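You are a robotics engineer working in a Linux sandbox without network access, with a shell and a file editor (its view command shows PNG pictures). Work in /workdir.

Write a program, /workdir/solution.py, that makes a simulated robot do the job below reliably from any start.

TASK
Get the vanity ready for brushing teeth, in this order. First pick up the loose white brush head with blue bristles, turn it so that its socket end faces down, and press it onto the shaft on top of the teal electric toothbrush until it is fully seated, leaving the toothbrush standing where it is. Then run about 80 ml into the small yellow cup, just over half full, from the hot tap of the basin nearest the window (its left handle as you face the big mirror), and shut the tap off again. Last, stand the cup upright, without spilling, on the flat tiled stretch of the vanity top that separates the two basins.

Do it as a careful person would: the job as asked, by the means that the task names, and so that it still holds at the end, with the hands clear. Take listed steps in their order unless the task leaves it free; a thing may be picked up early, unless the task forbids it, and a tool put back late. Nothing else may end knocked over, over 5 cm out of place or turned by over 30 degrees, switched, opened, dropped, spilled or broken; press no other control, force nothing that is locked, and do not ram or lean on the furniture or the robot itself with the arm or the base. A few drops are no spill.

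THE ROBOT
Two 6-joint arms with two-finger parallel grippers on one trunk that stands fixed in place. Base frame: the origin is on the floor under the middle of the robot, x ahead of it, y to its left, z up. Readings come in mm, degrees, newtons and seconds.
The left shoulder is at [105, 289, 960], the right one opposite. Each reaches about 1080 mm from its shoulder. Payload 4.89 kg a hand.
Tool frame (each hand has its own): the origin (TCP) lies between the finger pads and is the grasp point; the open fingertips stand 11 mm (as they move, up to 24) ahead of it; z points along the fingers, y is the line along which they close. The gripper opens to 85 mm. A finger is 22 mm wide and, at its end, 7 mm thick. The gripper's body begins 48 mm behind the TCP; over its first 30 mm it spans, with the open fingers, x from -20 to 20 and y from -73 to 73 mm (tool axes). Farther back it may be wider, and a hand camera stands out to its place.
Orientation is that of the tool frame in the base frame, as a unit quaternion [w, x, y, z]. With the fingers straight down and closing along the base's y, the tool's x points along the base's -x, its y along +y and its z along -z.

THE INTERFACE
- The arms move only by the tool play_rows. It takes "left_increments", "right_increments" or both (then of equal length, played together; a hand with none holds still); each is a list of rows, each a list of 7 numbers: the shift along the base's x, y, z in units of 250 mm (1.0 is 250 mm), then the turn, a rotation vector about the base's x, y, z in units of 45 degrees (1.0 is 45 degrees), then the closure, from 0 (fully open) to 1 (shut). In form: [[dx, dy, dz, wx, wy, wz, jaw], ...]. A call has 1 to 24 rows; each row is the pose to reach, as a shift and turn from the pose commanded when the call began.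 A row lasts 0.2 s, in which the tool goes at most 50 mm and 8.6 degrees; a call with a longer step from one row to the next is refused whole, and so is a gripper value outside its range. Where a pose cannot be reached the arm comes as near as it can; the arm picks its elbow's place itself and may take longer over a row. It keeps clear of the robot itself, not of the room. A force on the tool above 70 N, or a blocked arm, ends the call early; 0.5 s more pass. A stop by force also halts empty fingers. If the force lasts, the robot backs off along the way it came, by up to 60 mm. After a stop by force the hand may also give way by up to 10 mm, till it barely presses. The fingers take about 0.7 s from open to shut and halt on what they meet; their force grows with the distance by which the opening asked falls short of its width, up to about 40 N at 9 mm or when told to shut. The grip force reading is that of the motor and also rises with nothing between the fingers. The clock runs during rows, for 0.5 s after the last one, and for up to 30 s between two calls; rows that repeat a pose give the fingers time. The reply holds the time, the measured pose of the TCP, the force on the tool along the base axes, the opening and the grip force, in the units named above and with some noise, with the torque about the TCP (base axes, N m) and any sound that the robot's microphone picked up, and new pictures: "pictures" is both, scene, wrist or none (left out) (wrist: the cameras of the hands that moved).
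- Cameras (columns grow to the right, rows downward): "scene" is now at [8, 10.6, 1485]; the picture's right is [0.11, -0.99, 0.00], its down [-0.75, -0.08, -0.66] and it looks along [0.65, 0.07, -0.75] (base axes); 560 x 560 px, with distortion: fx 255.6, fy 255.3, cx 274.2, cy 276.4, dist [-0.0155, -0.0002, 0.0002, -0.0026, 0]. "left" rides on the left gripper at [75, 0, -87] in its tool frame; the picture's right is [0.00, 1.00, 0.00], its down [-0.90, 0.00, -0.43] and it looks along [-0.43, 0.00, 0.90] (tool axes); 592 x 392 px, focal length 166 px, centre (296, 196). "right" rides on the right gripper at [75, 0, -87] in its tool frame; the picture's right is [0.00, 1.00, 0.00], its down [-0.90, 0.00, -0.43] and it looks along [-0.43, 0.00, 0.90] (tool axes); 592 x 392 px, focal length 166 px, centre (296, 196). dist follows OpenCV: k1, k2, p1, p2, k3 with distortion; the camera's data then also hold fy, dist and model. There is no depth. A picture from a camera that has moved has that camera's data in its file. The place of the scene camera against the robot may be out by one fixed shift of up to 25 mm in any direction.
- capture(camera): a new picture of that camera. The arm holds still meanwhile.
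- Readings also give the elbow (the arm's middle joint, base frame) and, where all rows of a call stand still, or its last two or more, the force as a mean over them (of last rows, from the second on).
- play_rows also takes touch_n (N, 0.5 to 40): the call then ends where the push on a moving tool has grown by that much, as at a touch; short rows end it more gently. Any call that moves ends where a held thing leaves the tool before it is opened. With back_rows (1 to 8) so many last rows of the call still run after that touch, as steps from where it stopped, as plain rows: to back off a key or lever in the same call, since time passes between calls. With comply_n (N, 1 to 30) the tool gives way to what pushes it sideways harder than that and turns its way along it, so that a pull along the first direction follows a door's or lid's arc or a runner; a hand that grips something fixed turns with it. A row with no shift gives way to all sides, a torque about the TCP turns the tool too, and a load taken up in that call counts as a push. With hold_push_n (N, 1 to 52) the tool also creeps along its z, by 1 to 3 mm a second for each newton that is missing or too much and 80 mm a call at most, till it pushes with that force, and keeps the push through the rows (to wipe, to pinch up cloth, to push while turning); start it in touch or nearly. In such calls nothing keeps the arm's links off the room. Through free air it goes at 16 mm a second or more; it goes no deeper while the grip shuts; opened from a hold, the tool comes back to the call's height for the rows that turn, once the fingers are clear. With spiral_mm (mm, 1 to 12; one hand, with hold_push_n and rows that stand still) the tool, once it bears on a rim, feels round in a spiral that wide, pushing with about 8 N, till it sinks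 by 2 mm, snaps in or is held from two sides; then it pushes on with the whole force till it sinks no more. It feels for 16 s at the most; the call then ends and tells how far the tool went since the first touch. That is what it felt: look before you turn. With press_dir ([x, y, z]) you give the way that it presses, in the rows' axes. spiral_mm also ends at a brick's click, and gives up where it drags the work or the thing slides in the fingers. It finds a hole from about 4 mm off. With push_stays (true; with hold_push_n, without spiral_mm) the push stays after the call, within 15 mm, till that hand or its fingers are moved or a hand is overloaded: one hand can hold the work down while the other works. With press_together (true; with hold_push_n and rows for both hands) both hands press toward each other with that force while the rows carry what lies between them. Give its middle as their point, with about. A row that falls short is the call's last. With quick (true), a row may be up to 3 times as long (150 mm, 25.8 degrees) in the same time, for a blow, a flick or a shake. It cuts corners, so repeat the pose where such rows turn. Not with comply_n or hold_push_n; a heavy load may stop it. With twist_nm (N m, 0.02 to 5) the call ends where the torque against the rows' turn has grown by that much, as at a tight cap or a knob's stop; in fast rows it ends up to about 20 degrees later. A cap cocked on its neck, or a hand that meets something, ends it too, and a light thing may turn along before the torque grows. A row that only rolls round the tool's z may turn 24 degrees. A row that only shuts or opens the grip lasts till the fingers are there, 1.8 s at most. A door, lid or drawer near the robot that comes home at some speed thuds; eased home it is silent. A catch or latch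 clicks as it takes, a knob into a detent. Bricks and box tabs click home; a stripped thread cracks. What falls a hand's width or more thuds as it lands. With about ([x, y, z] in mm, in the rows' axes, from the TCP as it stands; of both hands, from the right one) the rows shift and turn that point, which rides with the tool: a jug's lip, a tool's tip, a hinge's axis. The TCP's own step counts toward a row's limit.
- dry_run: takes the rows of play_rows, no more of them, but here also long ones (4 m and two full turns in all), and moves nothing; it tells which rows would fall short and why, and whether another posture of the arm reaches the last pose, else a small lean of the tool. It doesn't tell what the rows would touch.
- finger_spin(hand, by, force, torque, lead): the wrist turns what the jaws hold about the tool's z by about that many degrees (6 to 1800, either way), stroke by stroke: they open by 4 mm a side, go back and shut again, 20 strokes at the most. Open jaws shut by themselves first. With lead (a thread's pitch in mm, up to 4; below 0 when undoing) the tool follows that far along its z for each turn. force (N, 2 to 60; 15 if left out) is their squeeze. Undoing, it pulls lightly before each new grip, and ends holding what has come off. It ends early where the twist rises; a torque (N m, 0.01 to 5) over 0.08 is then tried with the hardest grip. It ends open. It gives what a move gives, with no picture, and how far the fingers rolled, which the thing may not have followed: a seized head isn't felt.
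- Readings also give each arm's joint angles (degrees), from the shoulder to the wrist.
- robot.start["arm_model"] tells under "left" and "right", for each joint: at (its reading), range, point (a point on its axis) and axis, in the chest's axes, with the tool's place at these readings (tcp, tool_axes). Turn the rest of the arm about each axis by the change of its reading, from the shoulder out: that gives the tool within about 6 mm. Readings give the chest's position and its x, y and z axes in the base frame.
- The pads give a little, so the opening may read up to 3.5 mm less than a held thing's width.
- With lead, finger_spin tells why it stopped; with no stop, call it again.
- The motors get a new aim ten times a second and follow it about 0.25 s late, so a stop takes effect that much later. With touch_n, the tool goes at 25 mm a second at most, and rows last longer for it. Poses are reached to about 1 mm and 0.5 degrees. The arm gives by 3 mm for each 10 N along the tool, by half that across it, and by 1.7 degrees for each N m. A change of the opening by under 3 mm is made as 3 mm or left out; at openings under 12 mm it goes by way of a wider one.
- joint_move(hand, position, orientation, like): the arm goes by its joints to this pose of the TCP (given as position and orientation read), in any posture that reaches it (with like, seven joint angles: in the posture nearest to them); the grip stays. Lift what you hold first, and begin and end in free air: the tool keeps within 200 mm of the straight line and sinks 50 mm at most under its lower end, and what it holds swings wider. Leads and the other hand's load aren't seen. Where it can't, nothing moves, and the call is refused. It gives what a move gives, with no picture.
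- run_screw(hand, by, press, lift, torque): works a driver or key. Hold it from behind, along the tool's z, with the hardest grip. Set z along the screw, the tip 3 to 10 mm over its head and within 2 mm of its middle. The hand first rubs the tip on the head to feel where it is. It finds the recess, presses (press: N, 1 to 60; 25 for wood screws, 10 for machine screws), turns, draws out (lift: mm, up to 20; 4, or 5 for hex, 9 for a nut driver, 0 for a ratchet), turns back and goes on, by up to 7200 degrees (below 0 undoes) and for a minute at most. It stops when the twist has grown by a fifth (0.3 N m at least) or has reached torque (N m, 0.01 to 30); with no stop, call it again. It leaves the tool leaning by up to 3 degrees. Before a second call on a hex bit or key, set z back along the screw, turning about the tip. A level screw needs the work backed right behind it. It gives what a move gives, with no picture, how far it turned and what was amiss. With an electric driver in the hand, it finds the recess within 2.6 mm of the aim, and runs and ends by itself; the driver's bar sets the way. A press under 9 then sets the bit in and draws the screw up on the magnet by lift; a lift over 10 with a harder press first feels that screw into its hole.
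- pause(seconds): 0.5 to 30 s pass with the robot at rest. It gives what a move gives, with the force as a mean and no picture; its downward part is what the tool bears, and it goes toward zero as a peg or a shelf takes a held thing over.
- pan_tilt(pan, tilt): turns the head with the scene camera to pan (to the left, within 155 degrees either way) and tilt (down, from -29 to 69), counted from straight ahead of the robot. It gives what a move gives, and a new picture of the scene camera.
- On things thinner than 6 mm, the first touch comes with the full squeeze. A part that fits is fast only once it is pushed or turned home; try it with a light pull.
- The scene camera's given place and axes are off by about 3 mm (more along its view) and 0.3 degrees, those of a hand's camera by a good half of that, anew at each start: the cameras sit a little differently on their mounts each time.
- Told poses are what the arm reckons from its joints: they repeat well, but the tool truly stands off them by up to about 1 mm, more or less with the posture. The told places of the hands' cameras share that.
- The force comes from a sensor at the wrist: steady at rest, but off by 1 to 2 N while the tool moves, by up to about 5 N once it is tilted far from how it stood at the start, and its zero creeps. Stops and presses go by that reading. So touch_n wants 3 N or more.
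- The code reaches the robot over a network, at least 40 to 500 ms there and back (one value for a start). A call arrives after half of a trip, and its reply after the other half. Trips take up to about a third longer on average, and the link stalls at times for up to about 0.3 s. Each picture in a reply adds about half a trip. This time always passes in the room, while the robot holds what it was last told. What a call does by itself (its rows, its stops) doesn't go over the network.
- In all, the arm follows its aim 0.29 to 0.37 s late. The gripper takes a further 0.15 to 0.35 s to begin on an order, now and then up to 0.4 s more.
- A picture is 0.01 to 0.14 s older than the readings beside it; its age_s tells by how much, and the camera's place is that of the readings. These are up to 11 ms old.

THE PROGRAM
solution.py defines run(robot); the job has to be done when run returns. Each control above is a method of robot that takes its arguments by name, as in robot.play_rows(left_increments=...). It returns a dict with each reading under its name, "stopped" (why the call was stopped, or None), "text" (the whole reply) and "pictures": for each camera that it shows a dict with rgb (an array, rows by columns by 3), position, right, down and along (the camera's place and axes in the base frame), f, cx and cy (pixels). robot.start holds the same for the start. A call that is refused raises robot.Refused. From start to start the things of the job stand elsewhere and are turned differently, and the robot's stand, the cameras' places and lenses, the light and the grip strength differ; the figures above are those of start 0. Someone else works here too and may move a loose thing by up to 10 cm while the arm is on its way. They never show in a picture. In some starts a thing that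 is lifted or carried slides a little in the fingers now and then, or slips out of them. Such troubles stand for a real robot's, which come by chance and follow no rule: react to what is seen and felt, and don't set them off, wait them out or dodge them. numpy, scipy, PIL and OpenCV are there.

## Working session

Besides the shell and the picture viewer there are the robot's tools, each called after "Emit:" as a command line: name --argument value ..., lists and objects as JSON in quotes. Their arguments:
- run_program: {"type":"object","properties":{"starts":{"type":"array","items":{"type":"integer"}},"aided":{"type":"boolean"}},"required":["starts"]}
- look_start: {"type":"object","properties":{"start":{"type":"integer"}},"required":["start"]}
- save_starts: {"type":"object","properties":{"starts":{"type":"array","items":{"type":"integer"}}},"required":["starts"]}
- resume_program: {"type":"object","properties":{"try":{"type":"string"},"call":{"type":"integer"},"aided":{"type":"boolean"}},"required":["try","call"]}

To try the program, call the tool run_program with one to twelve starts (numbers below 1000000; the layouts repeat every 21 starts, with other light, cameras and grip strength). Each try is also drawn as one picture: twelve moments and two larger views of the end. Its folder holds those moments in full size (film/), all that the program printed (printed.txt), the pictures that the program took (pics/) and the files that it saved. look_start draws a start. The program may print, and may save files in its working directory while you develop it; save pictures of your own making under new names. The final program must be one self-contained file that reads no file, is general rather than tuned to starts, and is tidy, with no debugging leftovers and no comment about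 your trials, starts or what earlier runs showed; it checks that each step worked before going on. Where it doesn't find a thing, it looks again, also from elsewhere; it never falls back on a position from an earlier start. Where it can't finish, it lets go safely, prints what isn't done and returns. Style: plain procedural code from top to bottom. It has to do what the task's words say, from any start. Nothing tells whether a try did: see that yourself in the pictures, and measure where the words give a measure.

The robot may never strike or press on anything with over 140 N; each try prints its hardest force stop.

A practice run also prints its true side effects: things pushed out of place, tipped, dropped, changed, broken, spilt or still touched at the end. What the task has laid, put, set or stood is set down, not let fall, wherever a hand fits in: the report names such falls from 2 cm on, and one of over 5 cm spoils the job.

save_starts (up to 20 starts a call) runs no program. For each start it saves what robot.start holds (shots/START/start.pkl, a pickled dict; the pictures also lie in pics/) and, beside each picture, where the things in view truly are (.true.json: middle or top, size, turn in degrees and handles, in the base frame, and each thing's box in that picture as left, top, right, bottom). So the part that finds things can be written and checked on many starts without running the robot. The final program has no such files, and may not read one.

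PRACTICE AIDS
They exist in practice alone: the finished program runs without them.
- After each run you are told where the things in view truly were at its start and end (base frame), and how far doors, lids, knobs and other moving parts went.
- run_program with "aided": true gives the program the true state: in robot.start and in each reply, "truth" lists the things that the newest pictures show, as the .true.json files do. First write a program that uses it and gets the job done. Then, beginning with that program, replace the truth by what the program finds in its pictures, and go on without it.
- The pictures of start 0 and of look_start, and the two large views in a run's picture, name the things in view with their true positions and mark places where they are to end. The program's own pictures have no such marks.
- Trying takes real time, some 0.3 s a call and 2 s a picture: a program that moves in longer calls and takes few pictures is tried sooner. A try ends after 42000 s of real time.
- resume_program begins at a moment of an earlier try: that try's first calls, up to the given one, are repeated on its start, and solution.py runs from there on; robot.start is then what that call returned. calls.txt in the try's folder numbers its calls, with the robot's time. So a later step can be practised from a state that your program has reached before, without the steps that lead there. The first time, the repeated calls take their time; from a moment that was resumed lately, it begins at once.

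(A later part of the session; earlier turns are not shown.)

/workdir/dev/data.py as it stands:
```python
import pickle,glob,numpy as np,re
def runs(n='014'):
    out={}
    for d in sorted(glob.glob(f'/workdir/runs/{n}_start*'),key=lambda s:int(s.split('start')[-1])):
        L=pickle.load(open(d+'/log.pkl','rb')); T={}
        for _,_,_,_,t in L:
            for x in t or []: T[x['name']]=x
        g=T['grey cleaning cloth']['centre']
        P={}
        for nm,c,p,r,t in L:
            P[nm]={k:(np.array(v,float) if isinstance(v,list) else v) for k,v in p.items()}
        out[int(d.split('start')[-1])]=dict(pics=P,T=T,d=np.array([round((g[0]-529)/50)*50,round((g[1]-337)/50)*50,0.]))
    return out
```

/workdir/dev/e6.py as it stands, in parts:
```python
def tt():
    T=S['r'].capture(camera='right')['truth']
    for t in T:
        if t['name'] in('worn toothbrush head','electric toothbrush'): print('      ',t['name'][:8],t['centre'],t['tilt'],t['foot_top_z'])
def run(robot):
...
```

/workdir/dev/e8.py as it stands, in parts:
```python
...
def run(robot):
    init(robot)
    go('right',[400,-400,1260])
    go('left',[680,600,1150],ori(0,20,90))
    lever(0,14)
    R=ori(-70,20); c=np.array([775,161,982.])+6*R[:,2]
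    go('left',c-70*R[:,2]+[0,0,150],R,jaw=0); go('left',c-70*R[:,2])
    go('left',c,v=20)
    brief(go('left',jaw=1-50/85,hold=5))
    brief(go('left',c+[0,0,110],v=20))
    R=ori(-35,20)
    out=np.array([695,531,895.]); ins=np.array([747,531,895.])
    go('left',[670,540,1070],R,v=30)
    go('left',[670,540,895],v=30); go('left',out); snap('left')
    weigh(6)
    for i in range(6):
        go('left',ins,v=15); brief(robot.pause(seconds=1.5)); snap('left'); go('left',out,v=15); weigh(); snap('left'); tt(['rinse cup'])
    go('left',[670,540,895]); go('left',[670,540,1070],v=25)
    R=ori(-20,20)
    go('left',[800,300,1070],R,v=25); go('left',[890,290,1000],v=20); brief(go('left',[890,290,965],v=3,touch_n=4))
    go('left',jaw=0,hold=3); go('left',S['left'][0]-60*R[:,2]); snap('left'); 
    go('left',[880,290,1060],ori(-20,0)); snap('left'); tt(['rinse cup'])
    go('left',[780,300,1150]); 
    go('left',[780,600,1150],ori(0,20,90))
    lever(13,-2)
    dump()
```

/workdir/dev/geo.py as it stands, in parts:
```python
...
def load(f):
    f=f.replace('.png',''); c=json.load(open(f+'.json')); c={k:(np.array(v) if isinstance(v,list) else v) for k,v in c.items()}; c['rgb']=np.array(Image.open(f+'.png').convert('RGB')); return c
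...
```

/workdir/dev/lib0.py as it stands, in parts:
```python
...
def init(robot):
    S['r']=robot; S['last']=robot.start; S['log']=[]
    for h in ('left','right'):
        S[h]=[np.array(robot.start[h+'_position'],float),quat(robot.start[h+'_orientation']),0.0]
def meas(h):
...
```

View /tmp/a.png

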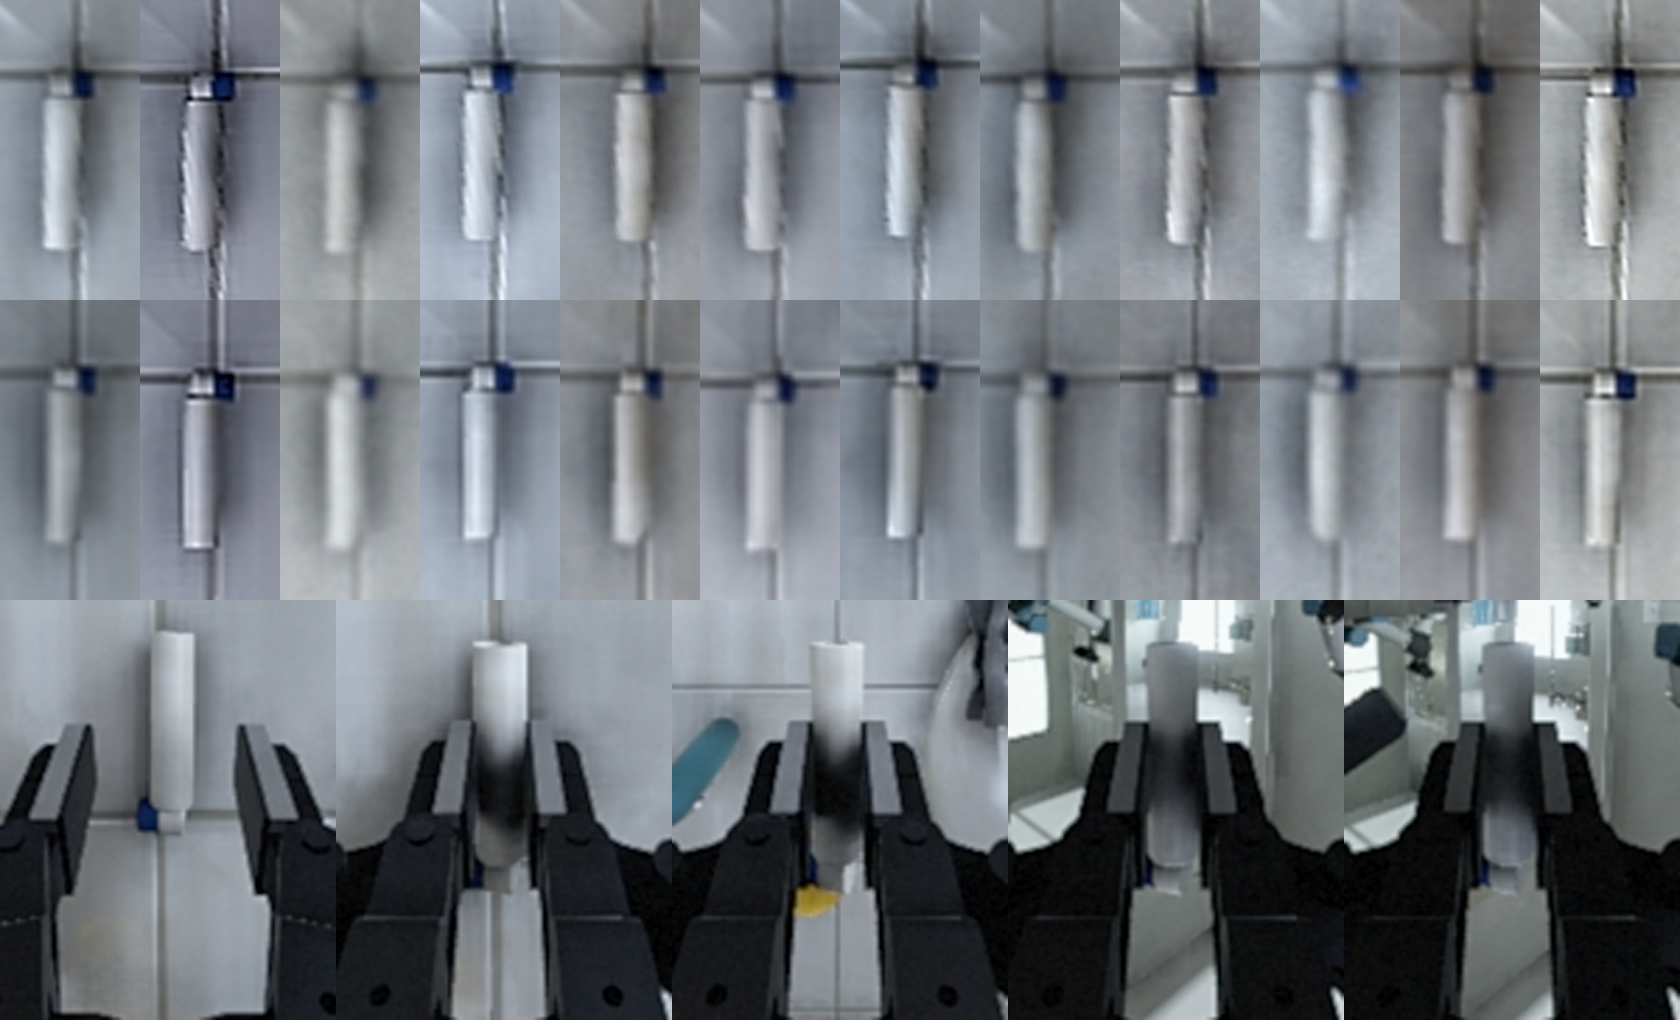

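```bash
mkdir -p /workdir/src; cd /workdir; cat > src/a_base.py <<'E'
"""Fit the brush head on the toothbrush, run 80 ml of hot water into the cup, stand the cup down.

Lengths are in mm, angles in degrees. A pose is [x, y, z, heading, pitch, roll] of a TCP in the
base frame: at zero angles the fingers point down, and pitch leans them toward the heading.
The vanity's frame has its origin under the middle of the window-side basin, x toward the big
mirror and y toward the window.
"""
import cv2
import numpy as np
from scipy.optimize import minimize
from scipy.spatial.transform import Rotation

# The vanity, in its own frame.
TOP = 913.0
BASIN_RADII = (218.0, 256.0)
FRONT_X, MIRROR_X, WALL_Y = -272.0, 274.0, 373.0
STRETCH_X, STRETCH_Y = (-234.0, 246.0), (-857.0, -297.0)
HOT_PIVOT, COLD_PIVOT, LEVER_Z = (174.0, 116.0), (174.0, -84.0), 970.0
SPOUT_Y = 16.0
SPOUT_PROFILE = ((50.0, 1001.0), (80.0, 1029.0), (113.0, 1042.0), (191.0, 1042.0))

# The things: outlines as (height, radius).
BRUSH_OUTLINE = ((0.0, 15.5), (125.0, 15.5), (150.0, 8.0))
SHAFT_LENGTH = 16.0
SHAFT_TIP = TOP + BRUSH_OUTLINE[-1][0] + SHAFT_LENGTH
HEAD_LENGTH, HEAD_RADIUS = 70.0, 7.0
CUP_OUTLINE = ((0.0, 22.0), (70.0, 33.0))
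CUP_HEIGHT, CUP_WALL = CUP_OUTLINE[-1][0], 1.5
WANTED_ML = 80.0

# The hands.
FULL_OPENING = 85.0
CAMERA_MOUNT = np.array([75.0, 0.0, -87.0])
UP = np.array([0.0, 0.0, 1.0])

state = {}   # the robot, its last reply and each hand's commanded pose and opening
world = {}   # where the vanity and the things were last seen


class Trouble(Exception):
    """A step did not go as it should."""


# ---------------------------------------------------------------- geometry

def turn(axis, degrees):
    return cv2.Rodrigues(np.radians(degrees) * np.asarray(axis, float))[0]


def direction(heading):
    return turn(UP, heading)[:, 0]


def heading_of(vector):
    return np.degrees(np.arctan2(vector[1], vector[0]))


def pose_at(position, heading=0.0, pitch=0.0, roll=0.0):
    return np.array([*position, heading, pitch, roll], float)


def tool_axes(pose):
    return turn(UP, pose[3]) @ turn([0, -1, 0], pose[4]) @ np.diag([-1.0, 1.0, -1.0]) @ turn(UP, pose[5])


def pose_placing(tool_point, place, heading, pitch, roll=0.0):
    """The pose that brings a point of the tool frame to a place."""
    pose = pose_at(place, heading, pitch, roll)
    return shifted(pose, -tool_axes(pose) @ tool_point)


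def shifted(pose, shift):
    return pose + np.r_[shift, 0.0, 0.0, 0.0]


def backed_off(pose, distance):
    return shifted(pose, -distance * tool_axes(pose)[:, 2])


def at_height(pose, z):
    return shifted(pose, (z - pose[2]) * UP)


def from_vanity(points, frame=None):
    x, y, yaw = world["vanity"] if frame is None else frame
    return np.asarray(points, float) @ turn(UP, yaw).T + [x, y, 0.0]


def to_vanity(points):
    x, y, yaw = world["vanity"]
    return (np.asarray(points, float) - [x, y, 0.0]) @ turn(UP, yaw)


def vanity_pose(position, heading=0.0, pitch=0.0, roll=0.0):
    return pose_at(from_vanity(position), heading + world["vanity"][2], pitch, roll)


def circle(radius, z, count=32):
    angles = np.linspace(0, 2 * np.pi, count, endpoint=False)
    return np.c_[radius * np.cos(angles), radius * np.sin(angles), np.full(count, z)]


def climb(score, start, steps):
    """The best point near start, and its score."""
    simplex = np.vstack([start, start + np.diag(np.asarray(steps, float))])
    found = minimize(lambda x: -score(x), start, method="Nelder-Mead",
                     options={"initial_simplex": simplex, "xatol": 0.05, "fatol": 1e-4})
    return found.x, -found.fun


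E
cat > src/c_vision.py <<'E'
# ---------------------------------------------------------------- pictures

def prepared(picture):
    """A picture with its colour cast taken out, its log brightness and its camera."""
    rgb = np.asarray(picture["rgb"], np.float32)
    grey = (rgb.min(2) > 0.7 * rgb.max(2)) & (rgb.min(2) > 40) & (rgb.max(2) < 250)
    if grey.sum() > 1000:
        cast = rgb[grey].mean(0)
        rgb = rgb * (cast.mean() / cast)
    return {"rgb": rgb, "light": np.log(rgb.mean(2) + 10), "f": picture["f"],
            "centre": np.array([picture["cx"], picture["cy"]], float),
            "position": np.array(picture["position"], float),
            "axes": np.array([picture["right"], picture["down"], picture["along"]], float)}


def project(view, points):
    local = (points - view["position"]) @ view["axes"].T
    return view["centre"] + view["f"] * local[..., :2] / np.maximum(local[..., 2:], 1.0)


def onto_level(view, pixel, z):
    ray = np.r_[(pixel - view["centre"]) / view["f"], 1.0] @ view["axes"]
    return view["position"] + ray * (z - view["position"][2]) / min(ray[2], -0.05)


def sample(view, image, points):
    """The image's values where these points of the room appear; NaN outside the picture."""
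    pixels = project(view, points).astype(np.float32).reshape(-1, points.shape[-2], 2)
    values = cv2.remap(np.asarray(image, np.float32), pixels, None, cv2.INTER_LINEAR,
                       borderMode=cv2.BORDER_CONSTANT, borderValue=(np.nan,) * 3)
    return values.reshape(points.shape[:-1] + image.shape[2:])


def contrast(view, bright, dark):
    """How far each point of one set is brighter than its partner, from -1 to 1."""
    step = sample(view, view["light"], bright) - sample(view, view["light"], dark)
    return np.nan_to_num(np.tanh(step / 0.2))


def colour_mask(view, name):
    rgb = cv2.GaussianBlur(view["rgb"], (0, 0), 0.6)
    hue, saturation, value = cv2.split(cv2.cvtColor(rgb, cv2.COLOR_RGB2HSV))
    low, high, least = {"orange": (10, 38, 0.3), "yellow": (38, 64, 0.55),
                        "teal": (165, 204, 0.4), "blue": (208, 250, 0.35)}[name]
    return (hue > low) & (hue < high) & (saturation > least) & (saturation * value > 12)


def blobs(mask, least_area):
    """The convex outline of each patch in the mask, largest first."""
    count, labels, stats, _ = cv2.connectedComponentsWithStats(mask.astype(np.uint8))
    corners = np.array([[-0.4, 0], [0.4, 0], [0, -0.4], [0, 0.4]])
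    outlines = []
    for label in 1 + np.argsort(-stats[1:, cv2.CC_STAT_AREA])[:12]:
        if stats[label, cv2.CC_STAT_AREA] >= least_area:
            pixels = np.argwhere(labels == label)[:, None, ::-1] + corners
            outlines.append(cv2.convexHull(pixels.reshape(-1, 2).astype(np.float32))[:, 0])
    return outlines


def middle_of(outline):
    moments = cv2.moments(outline)
    return np.array([moments["m10"], moments["m01"]]) / moments["m00"]


def overlap(view, outline, points):
    """Intersection over union of an outline in the picture and the silhouette of some points."""
    silhouette = cv2.convexHull(project(view, points).astype(np.float32))
    shared = cv2.intersectConvexConvex(outline, silhouette)[0]
    return shared / (cv2.contourArea(outline) + cv2.contourArea(silhouette) - shared)


def solid(outline):
    return np.vstack([circle(radius, height) for height, radius in outline])


# ---------------------------------------------------------------- finding the vanity

def basin_edges(gap):
    """Points just inside and just outside the basin's outline and the top's front edge."""
    ring = circle(1.0, 0.0, 90)
    front = np.array([[FRONT_X, y, 0.0] for y in np.linspace(-450, 330, 30)])
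    return [np.vstack([ring * [BASIN_RADII[0] + side, BASIN_RADII[1] + side, 0], front - [side, 0, 0]])
            + (TOP + 2) * UP for side in (-gap, gap)]


def lever_edges(pivot, angle, gap):
    """Points just outside and just inside a lever's plate, which reaches along +y at no angle."""
    sides = []
    for side in (gap, -gap):
        rim = [[x * (18 + side), y, 0] for x in (-1, 1) for y in np.linspace(18, 62, 10)]
        rim += [[18 + side, y, 0] for y in np.linspace(-12, 12, 6)]
        rim += [[x, 65 + side, 0] for x in np.linspace(-14, 14, 8)]
        sides.append(np.array(rim) @ turn(UP, angle).T + [*pivot, LEVER_Z])
    return sides


def faucet_edges(gap):
    """Points just outside and just inside the spout and the shut levers."""
    xs, zs = np.array(SPOUT_PROFILE).T
    hot, cold = lever_edges(HOT_PIVOT, 0, gap), lever_edges(COLD_PIVOT, 0, gap)
    sides = []
    for k, side in enumerate((gap, -gap)):
        spout = [[x, SPOUT_Y + y * (22 + side), np.interp(x, xs, zs)]
                 for y in (-1, 1) for x in np.linspace(90, 185, 12)]
        sides.append(np.vstack([spout, hot[k], cold[k] * [1, -1, 1] + [0, 2 * COLD_PIVOT[1], 0]]))
    return sides


def edge_score(view, edges, frame):
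    return contrast(view, *(from_vanity(side, frame) for side in edges)).mean()


def see_vanity(view):
    """The vanity's frame (x, y, yaw) from the basin's outline, or None."""
    under = onto_level(view, view["centre"], TOP)
    grid = np.mgrid[-240:241:6, -360:361:6, 0:1].reshape(3, -1).T + under * [1, 1, 0]
    tries = []
    for yaw in range(-12, 13, 3):
        bright, dark = (grid[:, None] + side @ turn(UP, yaw).T for side in basin_edges(5.0))
        place = grid[contrast(view, bright, dark).mean(1).argmax()]
        tries.append(climb(lambda frame: edge_score(view, basin_edges(3.5), frame),
                           np.r_[place[:2], yaw], (3, 3, 1)))
    frame, score = max(tries, key=lambda found: found[1])
    print('vanity', frame.round(1), round(score, 2), sorted(round(s, 2) for f, s in tries if np.abs(f - frame)[:2].max() > 15)[-1:])  # DEBUG
    return frame if score > 0.3 else None


def see_faucet(view):
    """The vanity's frame, set right by the spout and the levers, or None."""
    edges, yaw = faucet_edges(2.0), world["vanity"][2]
    places = world["vanity"][:2] + np.mgrid[-12:13:3, -12:13:3].reshape(2, -1).T

    def score(place):
        return edge_score(view, edges, (*place, yaw))

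    place, best = climb(score, max(places, key=score), (2, 2))
    print('faucet', place.round(1), round(best, 2))  # DEBUG
    return np.r_[place, yaw] if best > 0.3 else None


def see_lever(view):
    """How far the hot lever stands open, or None."""
    angles = np.arange(-6.0, 60.0, 0.5)
    scores = [edge_score(view, lever_edges(HOT_PIVOT, angle, 1.5), world["vanity"]) for angle in angles]
    print('lever', angles[np.argmax(scores)], round(max(scores), 2))  # DEBUG
    return angles[np.argmax(scores)] if max(scores) > 0.25 else None


def see_clutter(views):
    """Columns (x, y, radius, top) that enclose the cloth and the bottle on the stretch."""
    grid = np.mgrid[FRONT_X + 30:MIRROR_X - 20:16, STRETCH_Y[0]:STRETCH_Y[1]:16, TOP:TOP + 220:15]
    points = from_vanity(grid.reshape(3, -1, grid.shape[-1]).transpose(1, 2, 0))
    seen, free = np.zeros((2,) + points.shape[:2], bool)
    for view in views:
        orange = cv2.morphologyEx(colour_mask(view, "orange").astype(np.uint8), cv2.MORPH_OPEN, np.ones((5, 5)))
        orange = cv2.dilate(orange, np.ones((3, 3))) > 0
        bare = ~orange & ~colour_mask(view, "teal") & ~colour_mask(view, "yellow") & (view["rgb"].max(2) > 60)
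        seen |= sample(view, orange, points) > 0.5
        free |= sample(view, bare, points) > 0.5
    layers = np.cumprod(~free, axis=1).sum(1) * seen[:, 0]
    return np.c_[points[:, 0, :2], np.full(len(points), 12.0), TOP + 15.0 * layers][layers > 0]


# ---------------------------------------------------------------- finding the things

def on_vanity(place):
    x, y, _ = to_vanity(place)
    return FRONT_X < x < MIRROR_X and STRETCH_Y[0] < y < WALL_Y


def see_standing(view, colour, outline):
    """Where the foot of a round thing stands upright on the top, or None."""
    points = solid(outline)
    for blob in blobs(colour_mask(view, colour), 40)[:4]:
        start = onto_level(view, middle_of(blob), TOP + outline[-1][0] * 0.55)
        place, score = climb(lambda xy: overlap(view, blob, points + [*xy, TOP]), start[:2], (5, 5))
        print(colour, place.round(1), round(score, 2))  # DEBUG
        if score > 0.8 and on_vanity([*place, TOP]):
            return np.r_[place, TOP]
    return None


def see_brush(view):
    return see_standing(view, "teal", BRUSH_OUTLINE)


def see_cup(view):
    return see_standing(view, "yellow", CUP_OUTLINE)


def see_head(view):
    """The lying head as (x, y of its socket end, heading toward the bristles), or None."""
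    sides = []
    for side in (-2.0, 2.0):
        rim = [[x, y * (HEAD_RADIUS + side), 0] for x in np.linspace(3, 55, 14) for y in (-1, 1)]
        sides.append(np.array(rim + [[-side, y, 0] for y in np.linspace(-4, 4, 6)]))

    def score(lie):
        edges = contrast(view, *(side @ turn(UP, lie[2]).T + [*lie[:2], TOP + HEAD_RADIUS] for side in sides))
        one, other, end = edges[0:28:2].mean(), edges[1:28:2].mean(), edges[28:].mean()
        return (one + other + min(one, other) + end) / 4

    best, best_score = None, 0.25
    for blob in blobs(colour_mask(view, "blue"), 3):
        bristles = onto_level(view, middle_of(blob), TOP + HEAD_RADIUS)
        scale = np.linalg.norm(bristles - view["position"]) / view["f"]
        if not on_vanity(bristles) or cv2.contourArea(blob) * scale ** 2 > 800:
            continue
        lies = [np.r_[(bristles - turn(UP, heading) @ [HEAD_LENGTH - 5, aside, 0])[:2], heading]
                for heading in range(-180, 180, 4) for aside in (-9, -6, -3, 0, 3, 6, 9)]
        lie, fit = climb(score, max(lies, key=score), (2, 2, 2))
        along, aside, _ = (bristles - [*lie[:2], 0]) @ turn(UP, lie[2])
        print('head', lie.round(1), round(fit, 2), round(along), round(aside))  # DEBUG
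        if fit > best_score and abs(along - HEAD_LENGTH + 5) < 8 and abs(aside) < 14:
            best, best_score = lie, fit
    return best


E
cat > dev/t1.py <<'E'
import sys,time; sys.path.insert(0,'dev')
from data import *
exec(open('src/a_base.py').read()+open('src/c_vision.py').read())
np.set_printoptions(precision=1,suppress=True)
import io,contextlib
D=runs()
for s,v in D.items():
    V={k:prepared(p) for k,p in v['pics'].items()}; t=time.time()
    b=io.StringIO()
    with contextlib.redirect_stdout(b):
        world['vanity']=see_vanity(V['A']); a=world['vanity'].copy()
        world['vanity']=see_faucet(V['B']); see_lever(V['B'])
    print('==',s,v['d'],b.getvalue().replace('\n',' | '))
    T=v['T']; o=''
    for k in 'ACD':
        b=io.StringIO()
        with contextlib.redirect_stdout(b):
            r=[see_brush(V[k]),see_cup(V[k]),see_head(V[k])]
        tr=[np.array(T['electric toothbrush']['centre'][:2]),np.array(T['rinse cup']['centre'][:2]),v['d'][:2]+[580,187]]
        sc=[l.split(']')[1].strip() for l in b.getvalue().strip().split('\n')]
        o+=f' {k}: '+' '.join('None' if x is None else str(x[:2]-y) for x,y in zip(r,tr))+(' %.0f '%r[2][2] if r[2] is not None else '')+';'.join(sc)+'\n'
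    c=see_clutter([V['A'],V['C']])
    print(o+'  clutter',len(c),c.min(0),c.max(0),round(time.time()-t,1))
E
python dev/t1.py
```

```text
== 0 [0. 0. 0.] vanity [714.1 522.5   0. ] 0.66 [] | faucet [714.2 516.9] 0.77 | lever -1.0 0.88 | 
 A: [-0.7 -0.8] [-0.7 -0.2] [-2.9  1.6] 0 0.82;0.92;0.93 63 -12
 C: None [1.4 0.3] [-4.   6.1] -4 0.44;0.87;0.91 66 -7
 D: None [ 0.5 -1.1] [-1.8  5. ] -3 0.71;0.92;0.82 66 -9
  clutter 138 [ 504.5 -340.2   12.   928. ] [ 808.4  139.9   12.  1138. ] 2.9
== 1 [  0. 100.   0.] vanity [712.  621.4  -0.5] 0.67 [np.float64(0.26)] | faucet [710.  618.4] 0.63 | lever 0.0 0.49 | 
 A: [-3.4  6.2] None [-5.4  6.1] -2 0.82;0.37;0.3;0.94 64 -10
 C: None None [-4.   5.4] -1 0.58;0.28;0.22;0.92 65 -9
 D: [-2.3  3.6] [-4.   0.1] [-3.1  5.2] -1 0.81;0.91;0.92 63 -9
  clutter 142 [ 494.6 -239.3   12.   928. ] [ 864.7  256.    12.  1078. ] 2.6
== 2 [ 0. 50.  0.] vanity [709.8 567.2  -0.5] 0.59 [] | faucet [710.6 567.3] 0.57 | lever 1.0 0.59 | 
 A: None [-2.3 -1. ] None0.71;0.27;0.84
 C: None None [-5.3  4.4] -3 0.72;0.78;0.83 65 -8
 D: None [-3.1 -2.6] [-3.9  4. ] -1 0.89;0.79 65 -10
  clutter 140 [ 495.9 -291.1   12.   928. ] [ 877.9   30.7   12.  1123. ] 2.7
== 3 [0. 0. 0.] vanity [716.4 520.1   0.1] 0.6 [] | faucet [715.9 521.5] 0.61 | lever -0.5 0.62 | 
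 A: None [-0.7  3.8] [0.6 5.1] -1 0.79;0.35;0.91;0.89 63 -11
 C: None None [0.5 6. ] -3 0.8;0.7;0.86 64 -7
 D: None None [-0.5  5.2] -1 0.69;0.24;0.14;0.09;0.88 64 -10;0.8 64 -9
  clutter 135 [ 507.3 -335.5   12.   928. ] [ 748.    80.4   12.  1138. ] 2.9
== 4 [ 0. 50.  0.] vanity [714.4 565.1  -0.4] 0.53 [] | faucet [714.4 573.2] 0.57 | lever 2.0 0.54 | 
 A: [-3.7  5. ] [-0.6  0.5] None0.81;0.86
 C: None None [-0.7  0.2] -2 0.59;0.18;0.66;0.59;0.9 64 -8
 D: None None [-1.8  1.4] -0 0.78;0.54;0.14;0.87 63 -10
  clutter 139 [ 500.9 -283.8   12.   928. ] [ 740.3   20.6   12.  1138. ] 2.6
== 5 [0. 0. 0.] vanity [710.8 518.6  -0.3] 0.57 [] | faucet [711.6 521.4] 0.65 | lever 1.5 0.58 | 
 A: None [-5.5  5.6] None0.75;0.17;0.87
 C: None None [-4.5  4.8] -2 0.45;0.44;0.17;0.19;0.9 65 -9
 D: None None [-5.1  3.3] -0 0.7;0.38;0.83 65 -10
  clutter 144 [ 498.7 -336.2   12.   928. ] [ 833.5   47.8   12.  1138. ] 2.9
== 6 [ 0. 50.  0.] vanity [716.6 566.8  -0.6] 0.61 [] | faucet [717.3 568.7] 0.52 | lever 1.5 0.53 | 
 A: [1.4 4.3] None [-48.2 150.8] -9 0.81;0.68;0.99 60 11;0.82 64 13
 C: None [ 1.3 -1.7] [1.4 4.5] -4 0.2;0.2;0.86;0.89 65 -7
 D: None [-1.7  0.1] [1.2 4.4] -3 0.78;0.91;0.89 64 -9
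  clutter 138 [ 501.1 -288.8   12.   928. ] [ 919.3  189.7   12.  1138. ] 3.1
== 8 [0. 0. 0.] vanity [711.5 523.   -0.1] 0.59 [] | faucet [710.3 521.9] 0.63 | lever 0.0 0.59 | 
 A: None [-5.2  7.1] None0.78;0.33;0.87
 C: None None [-4.7  8.3] -2 0.26;0.3;0.86 66 -9
 D: None [-5.6  4. ] [-4.   7.8] -0 0.72;0.9;0.91 65 -10
  clutter 135 [ 499.3 -335.2   12.   928. ] [ 867.6  112.7   12.  1138. ] 2.7
== 11 [-50.   0.   0.] vanity [664.1 519.4  -0.3] 0.62 [np.float64(0.26)] | faucet [663.6 520.7] 0.6 | lever 1.5 0.54 | 
 A: [0.4 3.9] [-3.   3.2] [-2.1  3.4] -0 0.8;0.89;0.89 64 -11
 C: None None [-1.5  4.6] -3 0.25;0.33;0.26;0.91 65 -7
 D: None [-1.6  0.1] [-2.3  3.8] -1 0.55;0.92;0.83 64 -10
  clutter 145 [ 451.  -336.8   12.   928. ] [ 819.9  143.    12.  1138. ] 2.7
== 14 [-50.   0.   0.] vanity [666.  518.1  -0.3] 0.59 [np.float64(0.26)] | faucet [664.1 516.4] 0.58 | lever 0.0 0.57 | 
 A: None [-0.2  1.4] None0.7;0.39;0.81
 C: None None [-0.7  3.8] -3 0.61;0.28;0.4;0.21;0.81 65 -8
 D: None None [0.6 2.3] 1 0.71;0.4;0.35;0.81 63 -10
  clutter 141 [ 450.8 -341.7   12.   928. ] [ 849.3   90.7   12.  1093. ] 2.7
== 18 [0. 0. 0.] vanity [713.9 518.7  -0.3] 0.62 [] | faucet [713.3 519. ] 0.69 | lever 0.0 0.59 | 
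 A: None None None0.77;0.37;0.36;0.45;0.66
 C: None None [-1.8  6.5] -4 0.53;0.51;0.91 65 -7
 D: None None [-0.9  5.3] -2 0.63;0.49;0.11;0.89 65 -9
  clutter 146 [ 516.2 -338.7   12.   928. ] [ 851.   173.8   12.  1138. ] 2.9
== 20 [-50.   0.   0.] vanity [663.1 519.7  -0.4] 0.66 [np.float64(0.25)] | faucet [662.2 522.4] 0.63 | lever 0.5 0.53 | 
 A: None [-4.   2.7] [-3.2  3.7] -1 0.71;0.42;0.92;0.92 63 -11
 C: None None [-3.   5.2] -3 0.46;0.27;0.88 65 -8
 D: None None [-3.3  5.1] -3 0.68;0.32;0.22;0.81 65 -8
  clutter 141 [ 448.4 -334.5   12.   928. ] [ 817.    32.4   12.  1138. ] 2.9
```

```bash
cd /workdir; cat > dev/t2.py <<'E'
import sys,time; sys.path.insert(0,'dev')
from data import *
from PIL import Image
exec(open('src/a_base.py').read()+open('src/c_vision.py').read())
D=runs()
ims=[]
for s,k in ((1,'A'),(2,'A'),(3,'C'),(5,'A'),(18,'A'),(20,'D'),(2,'C'),(6,'A')):
    v=D[s]; V=prepared(v['pics'][k]); im=np.clip(V['rgb'],0,255).astype('uint8')
    im=cv2.resize(im,None,fx=2,fy=2,interpolation=cv2.INTER_CUBIC)
    for n,c in (('teal',(255,0,0)),('yellow',(0,0,255)),('blue',(255,0,255)),('orange',(0,255,0))):
        m=cv2.resize(colour_mask(V,n).astype('uint8'),None,fx=2,fy=2,interpolation=cv2.INTER_NEAREST)
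        cv2.drawContours(im,cv2.findContours(m,cv2.RETR_LIST,cv2.CHAIN_APPROX_NONE)[0],-1,c,1)
    x0=0 if k=='A' else 330
    ims.append(im[100:620,x0:x0+460])
Image.fromarray(np.vstack([np.hstack(ims[:4]),np.hstack(ims[4:])])).save('/tmp/a.png')
E
python dev/t2.py
```

```text
(no output)
```

View /tmp/a.png

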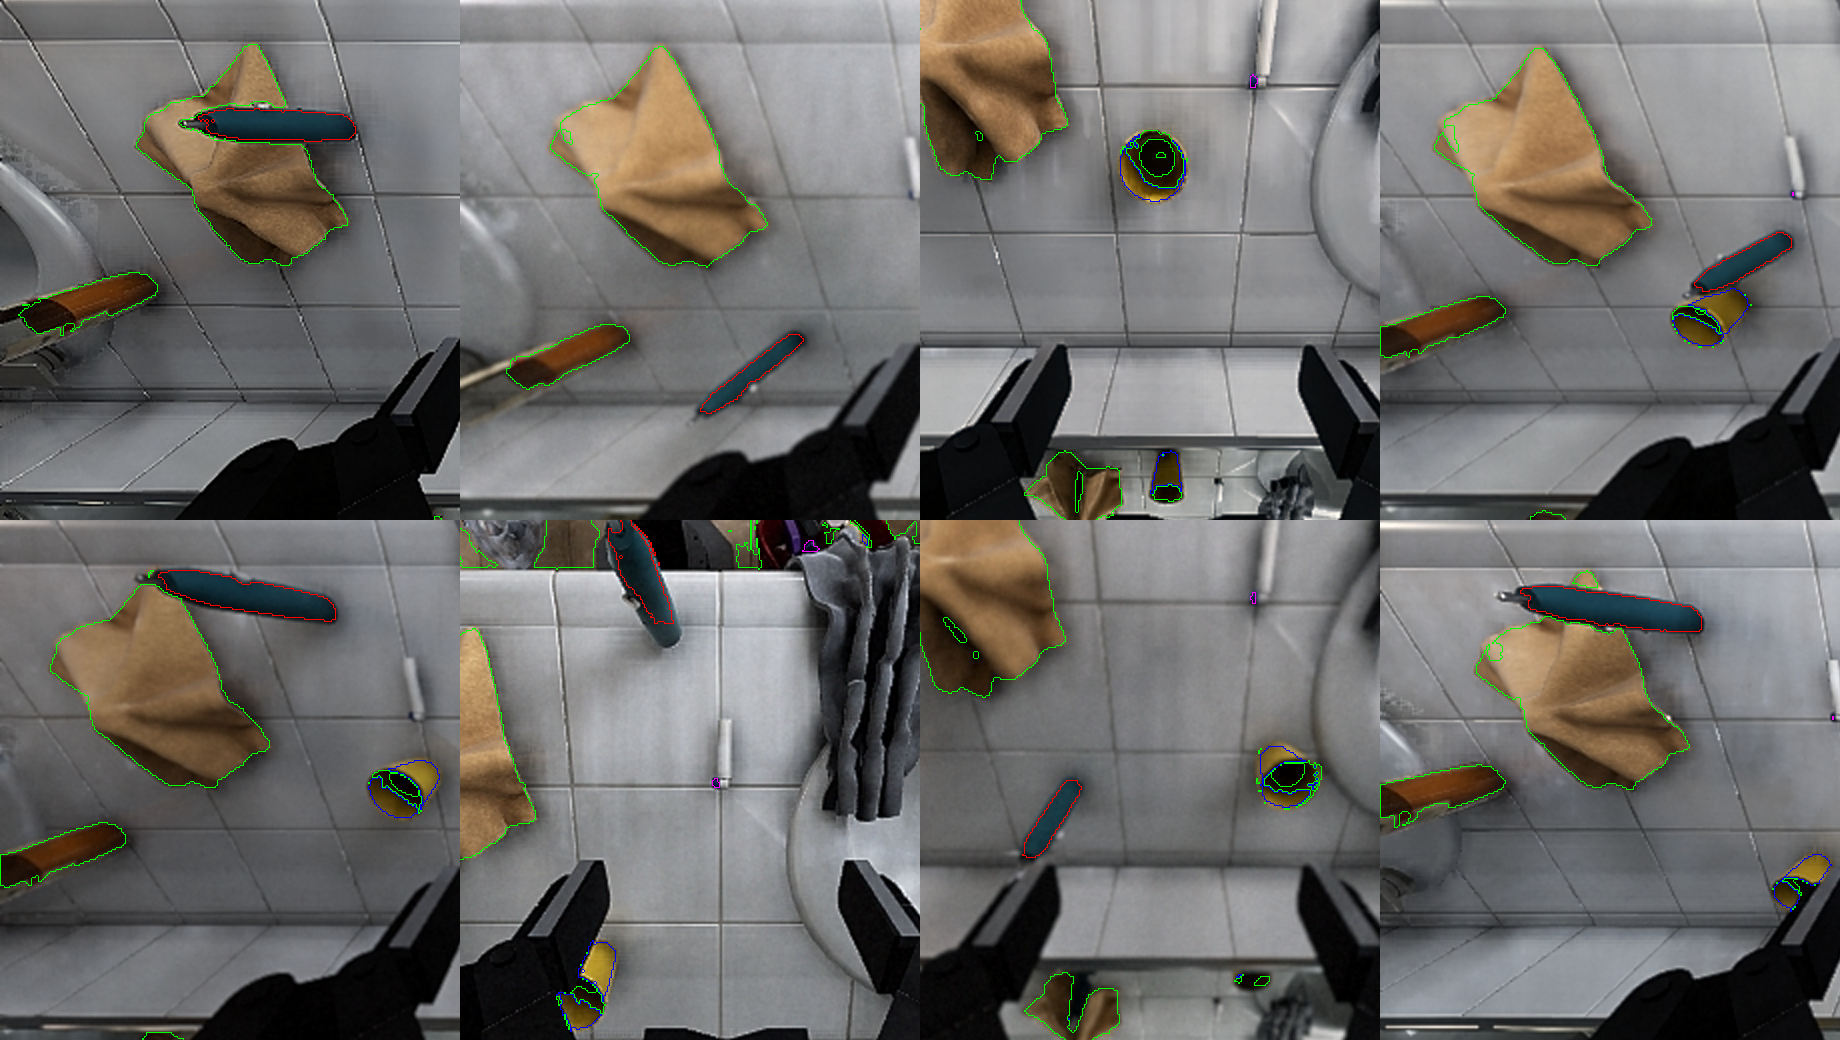

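```bash
cd /workdir; cat > dev/t3.py <<'E'
import sys,time; sys.path.insert(0,'dev')
from data import *
exec(open('src/a_base.py').read()+open('src/c_vision.py').read())
np.set_printoptions(precision=2,suppress=True,linewidth=200)
D=runs()
def pix(V,pts):
    m=np.zeros(V['light'].shape,'uint8'); cv2.fillConvexPoly(m,cv2.convexHull(project(V,pts).astype('int32')),1)
    m=cv2.erode(m,np.ones((5,5)))>0; m[215:]=0
    return cv2.cvtColor(cv2.GaussianBlur(V['rgb'],(0,0),.6),cv2.COLOR_RGB2HSV)[m]
for s,v in D.items():
    T=v['T']; Vs=[prepared(v['pics'][k]) for k in 'ACD']
    f=lambda n:np.r_[T[n]['centre'][:2],913]
    c=np.vstack([pix(V,solid(CUP_OUTLINE)+f('rinse cup')) for V in Vs]); b=np.vstack([pix(V,solid(BRUSH_OUTLINE)+f('electric toothbrush')) for V in Vs])
    o=np.vstack([pix(V,circle(70,930)+v['d']+[627,-101,0]) for V in Vs]); o=o[o[:,0]<90]
    q=lambda a:np.percentile(a,[5,50,95]) if len(a) else None
    cb=c[c[:,2]>80]; cd=c[(c[:,2]<=80)&(c[:,2]>15)]
    print(s,'cupB',q(cb[:,0]).round(),q(cb[:,1]),'cupD',q(cd[:,0]).round(),q(cd[:,1]),'cloth',q(o[:,0]).round(),q(o[:,1]),'teal',q(b[:,0]).round(),q(b[:,1]))
# fingertips in start pictures
import pickle
from PIL import Image
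ims=[]
for s in range(12):
    d=pickle.load(open(f'shots/{s}/start.pkl','rb')); p=d['pictures']['left']
    ims.append(cv2.resize(np.clip(255*(p['rgb'][212:302,196:396]/255.)**.7,0,255).astype('uint8'),None,fx=2.2,fy=2.2,interpolation=cv2.INTER_CUBIC)); print(p['f'],p['cx'],p['cy'],end='; ')
Image.fromarray(np.vstack([np.hstack(ims[i:i+4]) for i in (0,4,8)])).save('/tmp/a.png')
E
python dev/t3.py
```

```text
0 cupB [41. 43. 45.] [0.6  0.77 0.91] cupD [25. 36. 41.] [0.85 0.96 1.  ] cloth [28. 30. 32.] [0.37 0.49 0.6 ] teal [194. 195. 198.] [0.26 0.62 0.7 ]
1 cupB [41. 42. 45.] [0.59 0.76 0.88] cupD [24. 36. 41.] [0.72 0.95 0.99] cloth [27. 30. 32.] [0.37 0.5  0.62] teal [ 33. 197. 199.] [0.14 0.64 0.73]
2 cupB [40. 43. 47.] [0.62 0.71 0.87] cupD [25. 37. 43.] [0.8  0.95 1.  ] cloth [28. 31. 33.] [0.37 0.49 0.6 ] teal [192. 194. 196.] [0.34 0.63 0.66]
3 cupB [41. 43. 47.] [0.59 0.76 0.92] cupD [27. 37. 42.] [0.76 0.95 0.99] cloth [28. 30. 33.] [0.34 0.48 0.59] teal [193. 197. 201.] [0.1  0.59 0.72]
4 cupB [40. 43. 46.] [0.53 0.74 0.9 ] cupD [24. 37. 43.] [0.78 0.94 1.  ] cloth [28. 31. 32.] [0.38 0.49 0.62] teal [193. 195. 199.] [0.37 0.65 0.75]
5 cupB [41. 43. 44.] [0.63 0.82 0.89] cupD [26. 38. 42.] [0.81 0.94 1.  ] cloth [28. 30. 32.] [0.37 0.5  0.6 ] teal [179. 195. 201.] [0.06 0.59 0.68]
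6 cupB [41. 43. 45.] [0.6  0.72 0.89] cupD [27. 37. 43.] [0.76 0.95 1.  ] cloth [28. 30. 32.] [0.38 0.49 0.59] teal [192. 197. 200.] [0.23 0.64 0.73]
8 cupB [40. 42. 45.] [0.51 0.75 0.86] cupD [26. 38. 43.] [0.6  0.93 0.99] cloth [28. 30. 32.] [0.39 0.49 0.63] teal [190. 196. 207.] [0.06 0.63 0.75]
11 cupB [41. 44. 46.] [0.64 0.77 0.88] cupD [24. 36. 42.] [0.8  0.94 1.  ] cloth [28. 31. 33.] [0.38 0.5  0.61] teal [189. 195. 202.] [0.17 0.56 0.74]
14 cupB [41. 43. 45.] [0.54 0.75 0.9 ] cupD [ 27.  39. 194.] [0.44 0.93 0.99] cloth [28. 31. 33.] [0.38 0.49 0.59] teal [190. 194. 198.] [0.27 0.58 0.68]
18 cupB [42. 45. 47.] [0.56 0.74 0.87] cupD [20. 36. 43.] [0.75 0.95 1.  ] cloth [28. 31. 33.] [0.39 0.5  0.63] teal [188. 196. 199.] [0.2  0.62 0.74]
20 cupB [42. 44. 46.] [0.63 0.77 0.91] cupD [24. 36. 42.] [0.84 0.95 1.  ] cloth [28. 31. 34.] [0.36 0.48 0.59] teal [184. 194. 197.] [0.1  0.57 0.66]
165.7 296.0 196.0; 165.7 296.0 196.0; 165.7 296.0 196.0; 165.7 296.0 196.0; 165.7 296.0 196.0; 165.7 296.0 196.0; 165.7 296.0 196.0; 165.7 296.0 196.0; 165.7 296.0 196.0; 165.7 296.0 196.0; 165.7 296.0 196.0; 165.7 296.0 196.0; 
```

View /tmp/a.png

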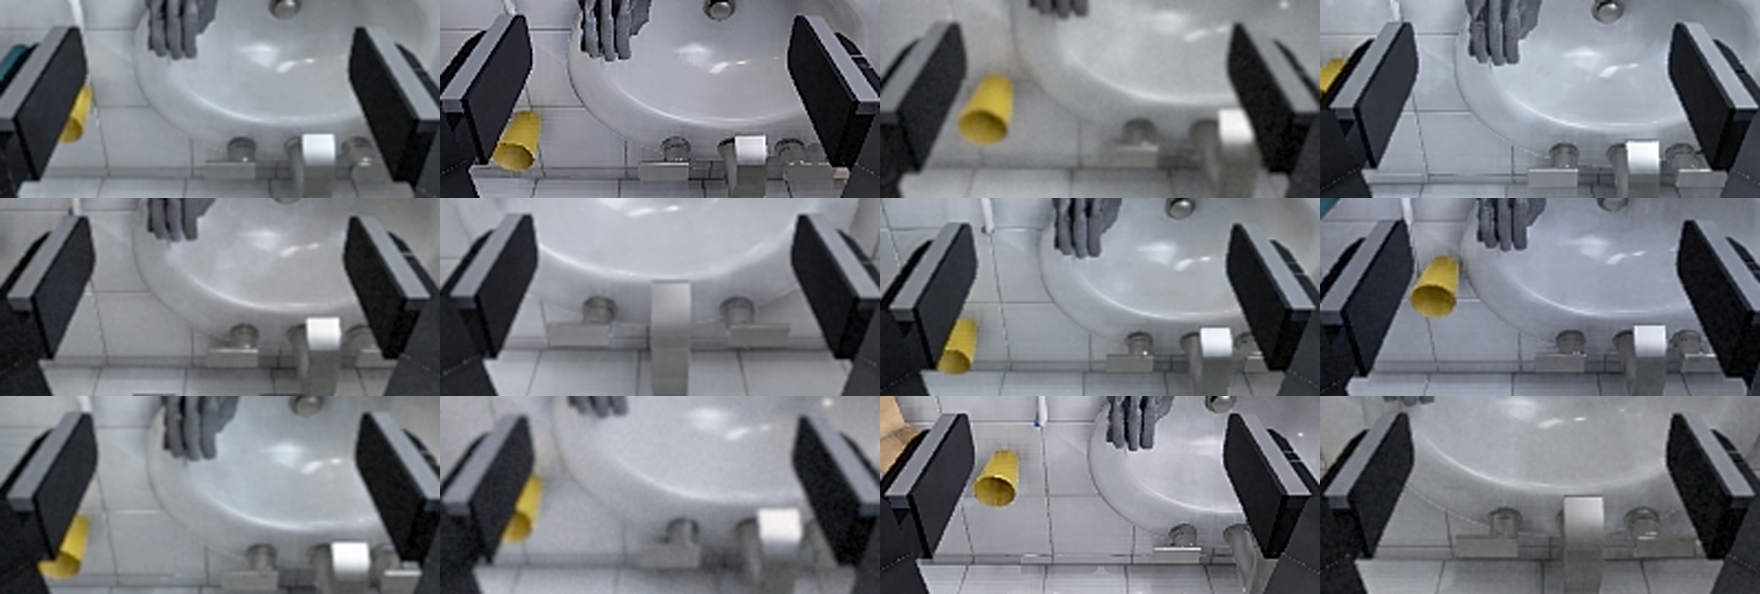

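```bash
cd /workdir; cat > dev/t4.py <<'E'
import sys,time; sys.path.insert(0,'dev')
from data import *
exec(open('src/a_base.py').read()+open('src/c_vision.py').read())
np.set_printoptions(precision=2,suppress=True,linewidth=200)
def finger_edges(gap,tip=11,half=42.6,wx=11,th=7):
    sides=[]
    for side in (gap,-gap):
        end=[[x,half,tip+side] for x in np.linspace(-9,9,10)]
        far=[[-wx,half-side,z] for z in np.linspace(-22,8,10)]
        top=[[wx,half+y,tip+side*1.5] for y in np.linspace(1.5,5.5,5)]
        outer=[[wx,half+th+side,z] for z in np.linspace(-2,9,5)]
        one=np.array(end+far+top+outer,float); sides.append(np.vstack([one,one*[1,-1,1]]))
    return sides
AX=np.array([[0,1,0],[-.9026,0,-.4305],[-.4305,0,.9026]])
D=runs(); 
L=pickle.load(open('runs/014_start1/log.pkl','rb')); r=L[0][3]; q=r['left_orientation']; R=Rotation.from_quat(q[1:]+q[:1]).as_matrix(); V=prepared(L[0][2]); AX=V['axes']@R; print(AX,(V['position']-r['left_position'])@R, r['left_gripper_width'])
from PIL import Image
ims=[]
for s,v in D.items():
    o=[]
    for k in 'ABCD':
        V=prepared(v['pics'][k]); V['axes']=AX; g=np.sqrt(V['rgb'].mean(2))
        def score(sh,gap):
            V['position']=CAMERA_MOUNT+sh; b,d=finger_edges(gap); return (sample(V,g,b)-sample(V,g,d)).mean()
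        st=max(np.mgrid[-6:7:2,-6:7:2,-6:7:3].reshape(3,-1).T.astype(float),key=lambda x:score(x,1.5))
        sh,sc=climb(lambda x:score(x,.8),st,(1,1,1)); o.append(np.r_[sh,sc])
    print(s,*o)
    if len(ims)<4:
        score(sh,.8); im=cv2.resize(np.clip(V['rgb'][212:302,196:396]*1.5,0,255).astype('uint8'),None,fx=4,fy=4,interpolation=cv2.INTER_CUBIC)
        for p in project(V,finger_edges(0)[0]): cv2.circle(im,tuple(int(x) for x in (p-[196,212]+.5)*4),1,(255,0,0),-1)
        ims.append(im)
Image.fromarray(np.vstack([np.hstack(ims[:2]),np.hstack(ims[2:])])).save('/tmp/a.png')
E
python dev/t4.py
```

```text
[[ 0.    1.   -0.  ]
 [-0.9  -0.   -0.43]
 [-0.43  0.    0.9 ]] [ 74.07   0.2  -87.05] 85.1
0 [-1.72  0.97  4.94  3.99] [0.38 0.08 6.5  2.65] [-1.7   0.94  5.25  3.84] [-1.61  1.    5.19  3.58]
1 [-2.85  0.14  0.95  5.02] [-2.38  0.1   1.04  4.44] [-2.52  0.11  1.09  5.11] [-2.54  0.1   0.97  5.54]
2 [-2.69  1.32  4.28  2.64] [-2.53  1.25  4.86  2.64] [-2.94  1.25  4.54  2.84] [-2.46  1.24  4.75  2.87]
3 [ 0.61 -0.88 -0.23  4.13] [ 0.62 -0.58  2.51  2.67] [ 0.41 -0.87 -0.36  4.39] [ 0.72 -0.87 -0.44  3.6 ]
4 [-0.26  0.51 -1.38  3.53] [-0.32  0.42 -0.55  3.27] [-0.95  0.48 -1.55  3.64] [-0.45  0.42 -0.84  3.4 ]
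5 [-2.29 -1.38  0.59  3.69] [-2.02 -1.38  0.66  3.48] [-2.45 -1.39  0.23  3.7 ] [ 3.4  -4.05 -4.67  2.92]
6 [ 1.59 -0.31 -0.09  3.71] [ 1.65 -0.42  0.43  3.79] [ 1.58 -0.36  0.22  3.91] [ 1.64 -0.4   0.28  3.66]
8 [-3.31 -1.89  2.74  3.35] [-3.03 -2.01  2.52  3.07] [-3.22 -1.94  2.69  3.3 ] [-3.11 -1.94  2.63  3.39]
11 [-1.64  0.2  -0.35  3.83] [-1.37  0.18  0.22  3.55] [-1.83  0.15 -0.94  4.21] [-1.51  0.17 -0.11  4.07]
14 [-0.63 -0.25  1.28  3.06] [-0.36 -0.26  1.72  3.01] [-0.53 -0.27  1.26  3.24] [-0.42 -0.26  1.35  2.8 ]
18 [-0.57  0.73  3.03  3.45] [0.39 0.49 3.56 2.99] [-0.65  0.7   3.33  3.49] [-0.39  0.68  3.12  3.59]
20 [-1.43 -0.55 -0.35  4.89] [-0.8  -0.6   0.1   4.45] [-1.63 -0.53 -0.52  4.8 ] [-1.07 -0.61 -0.36  4.75]
```

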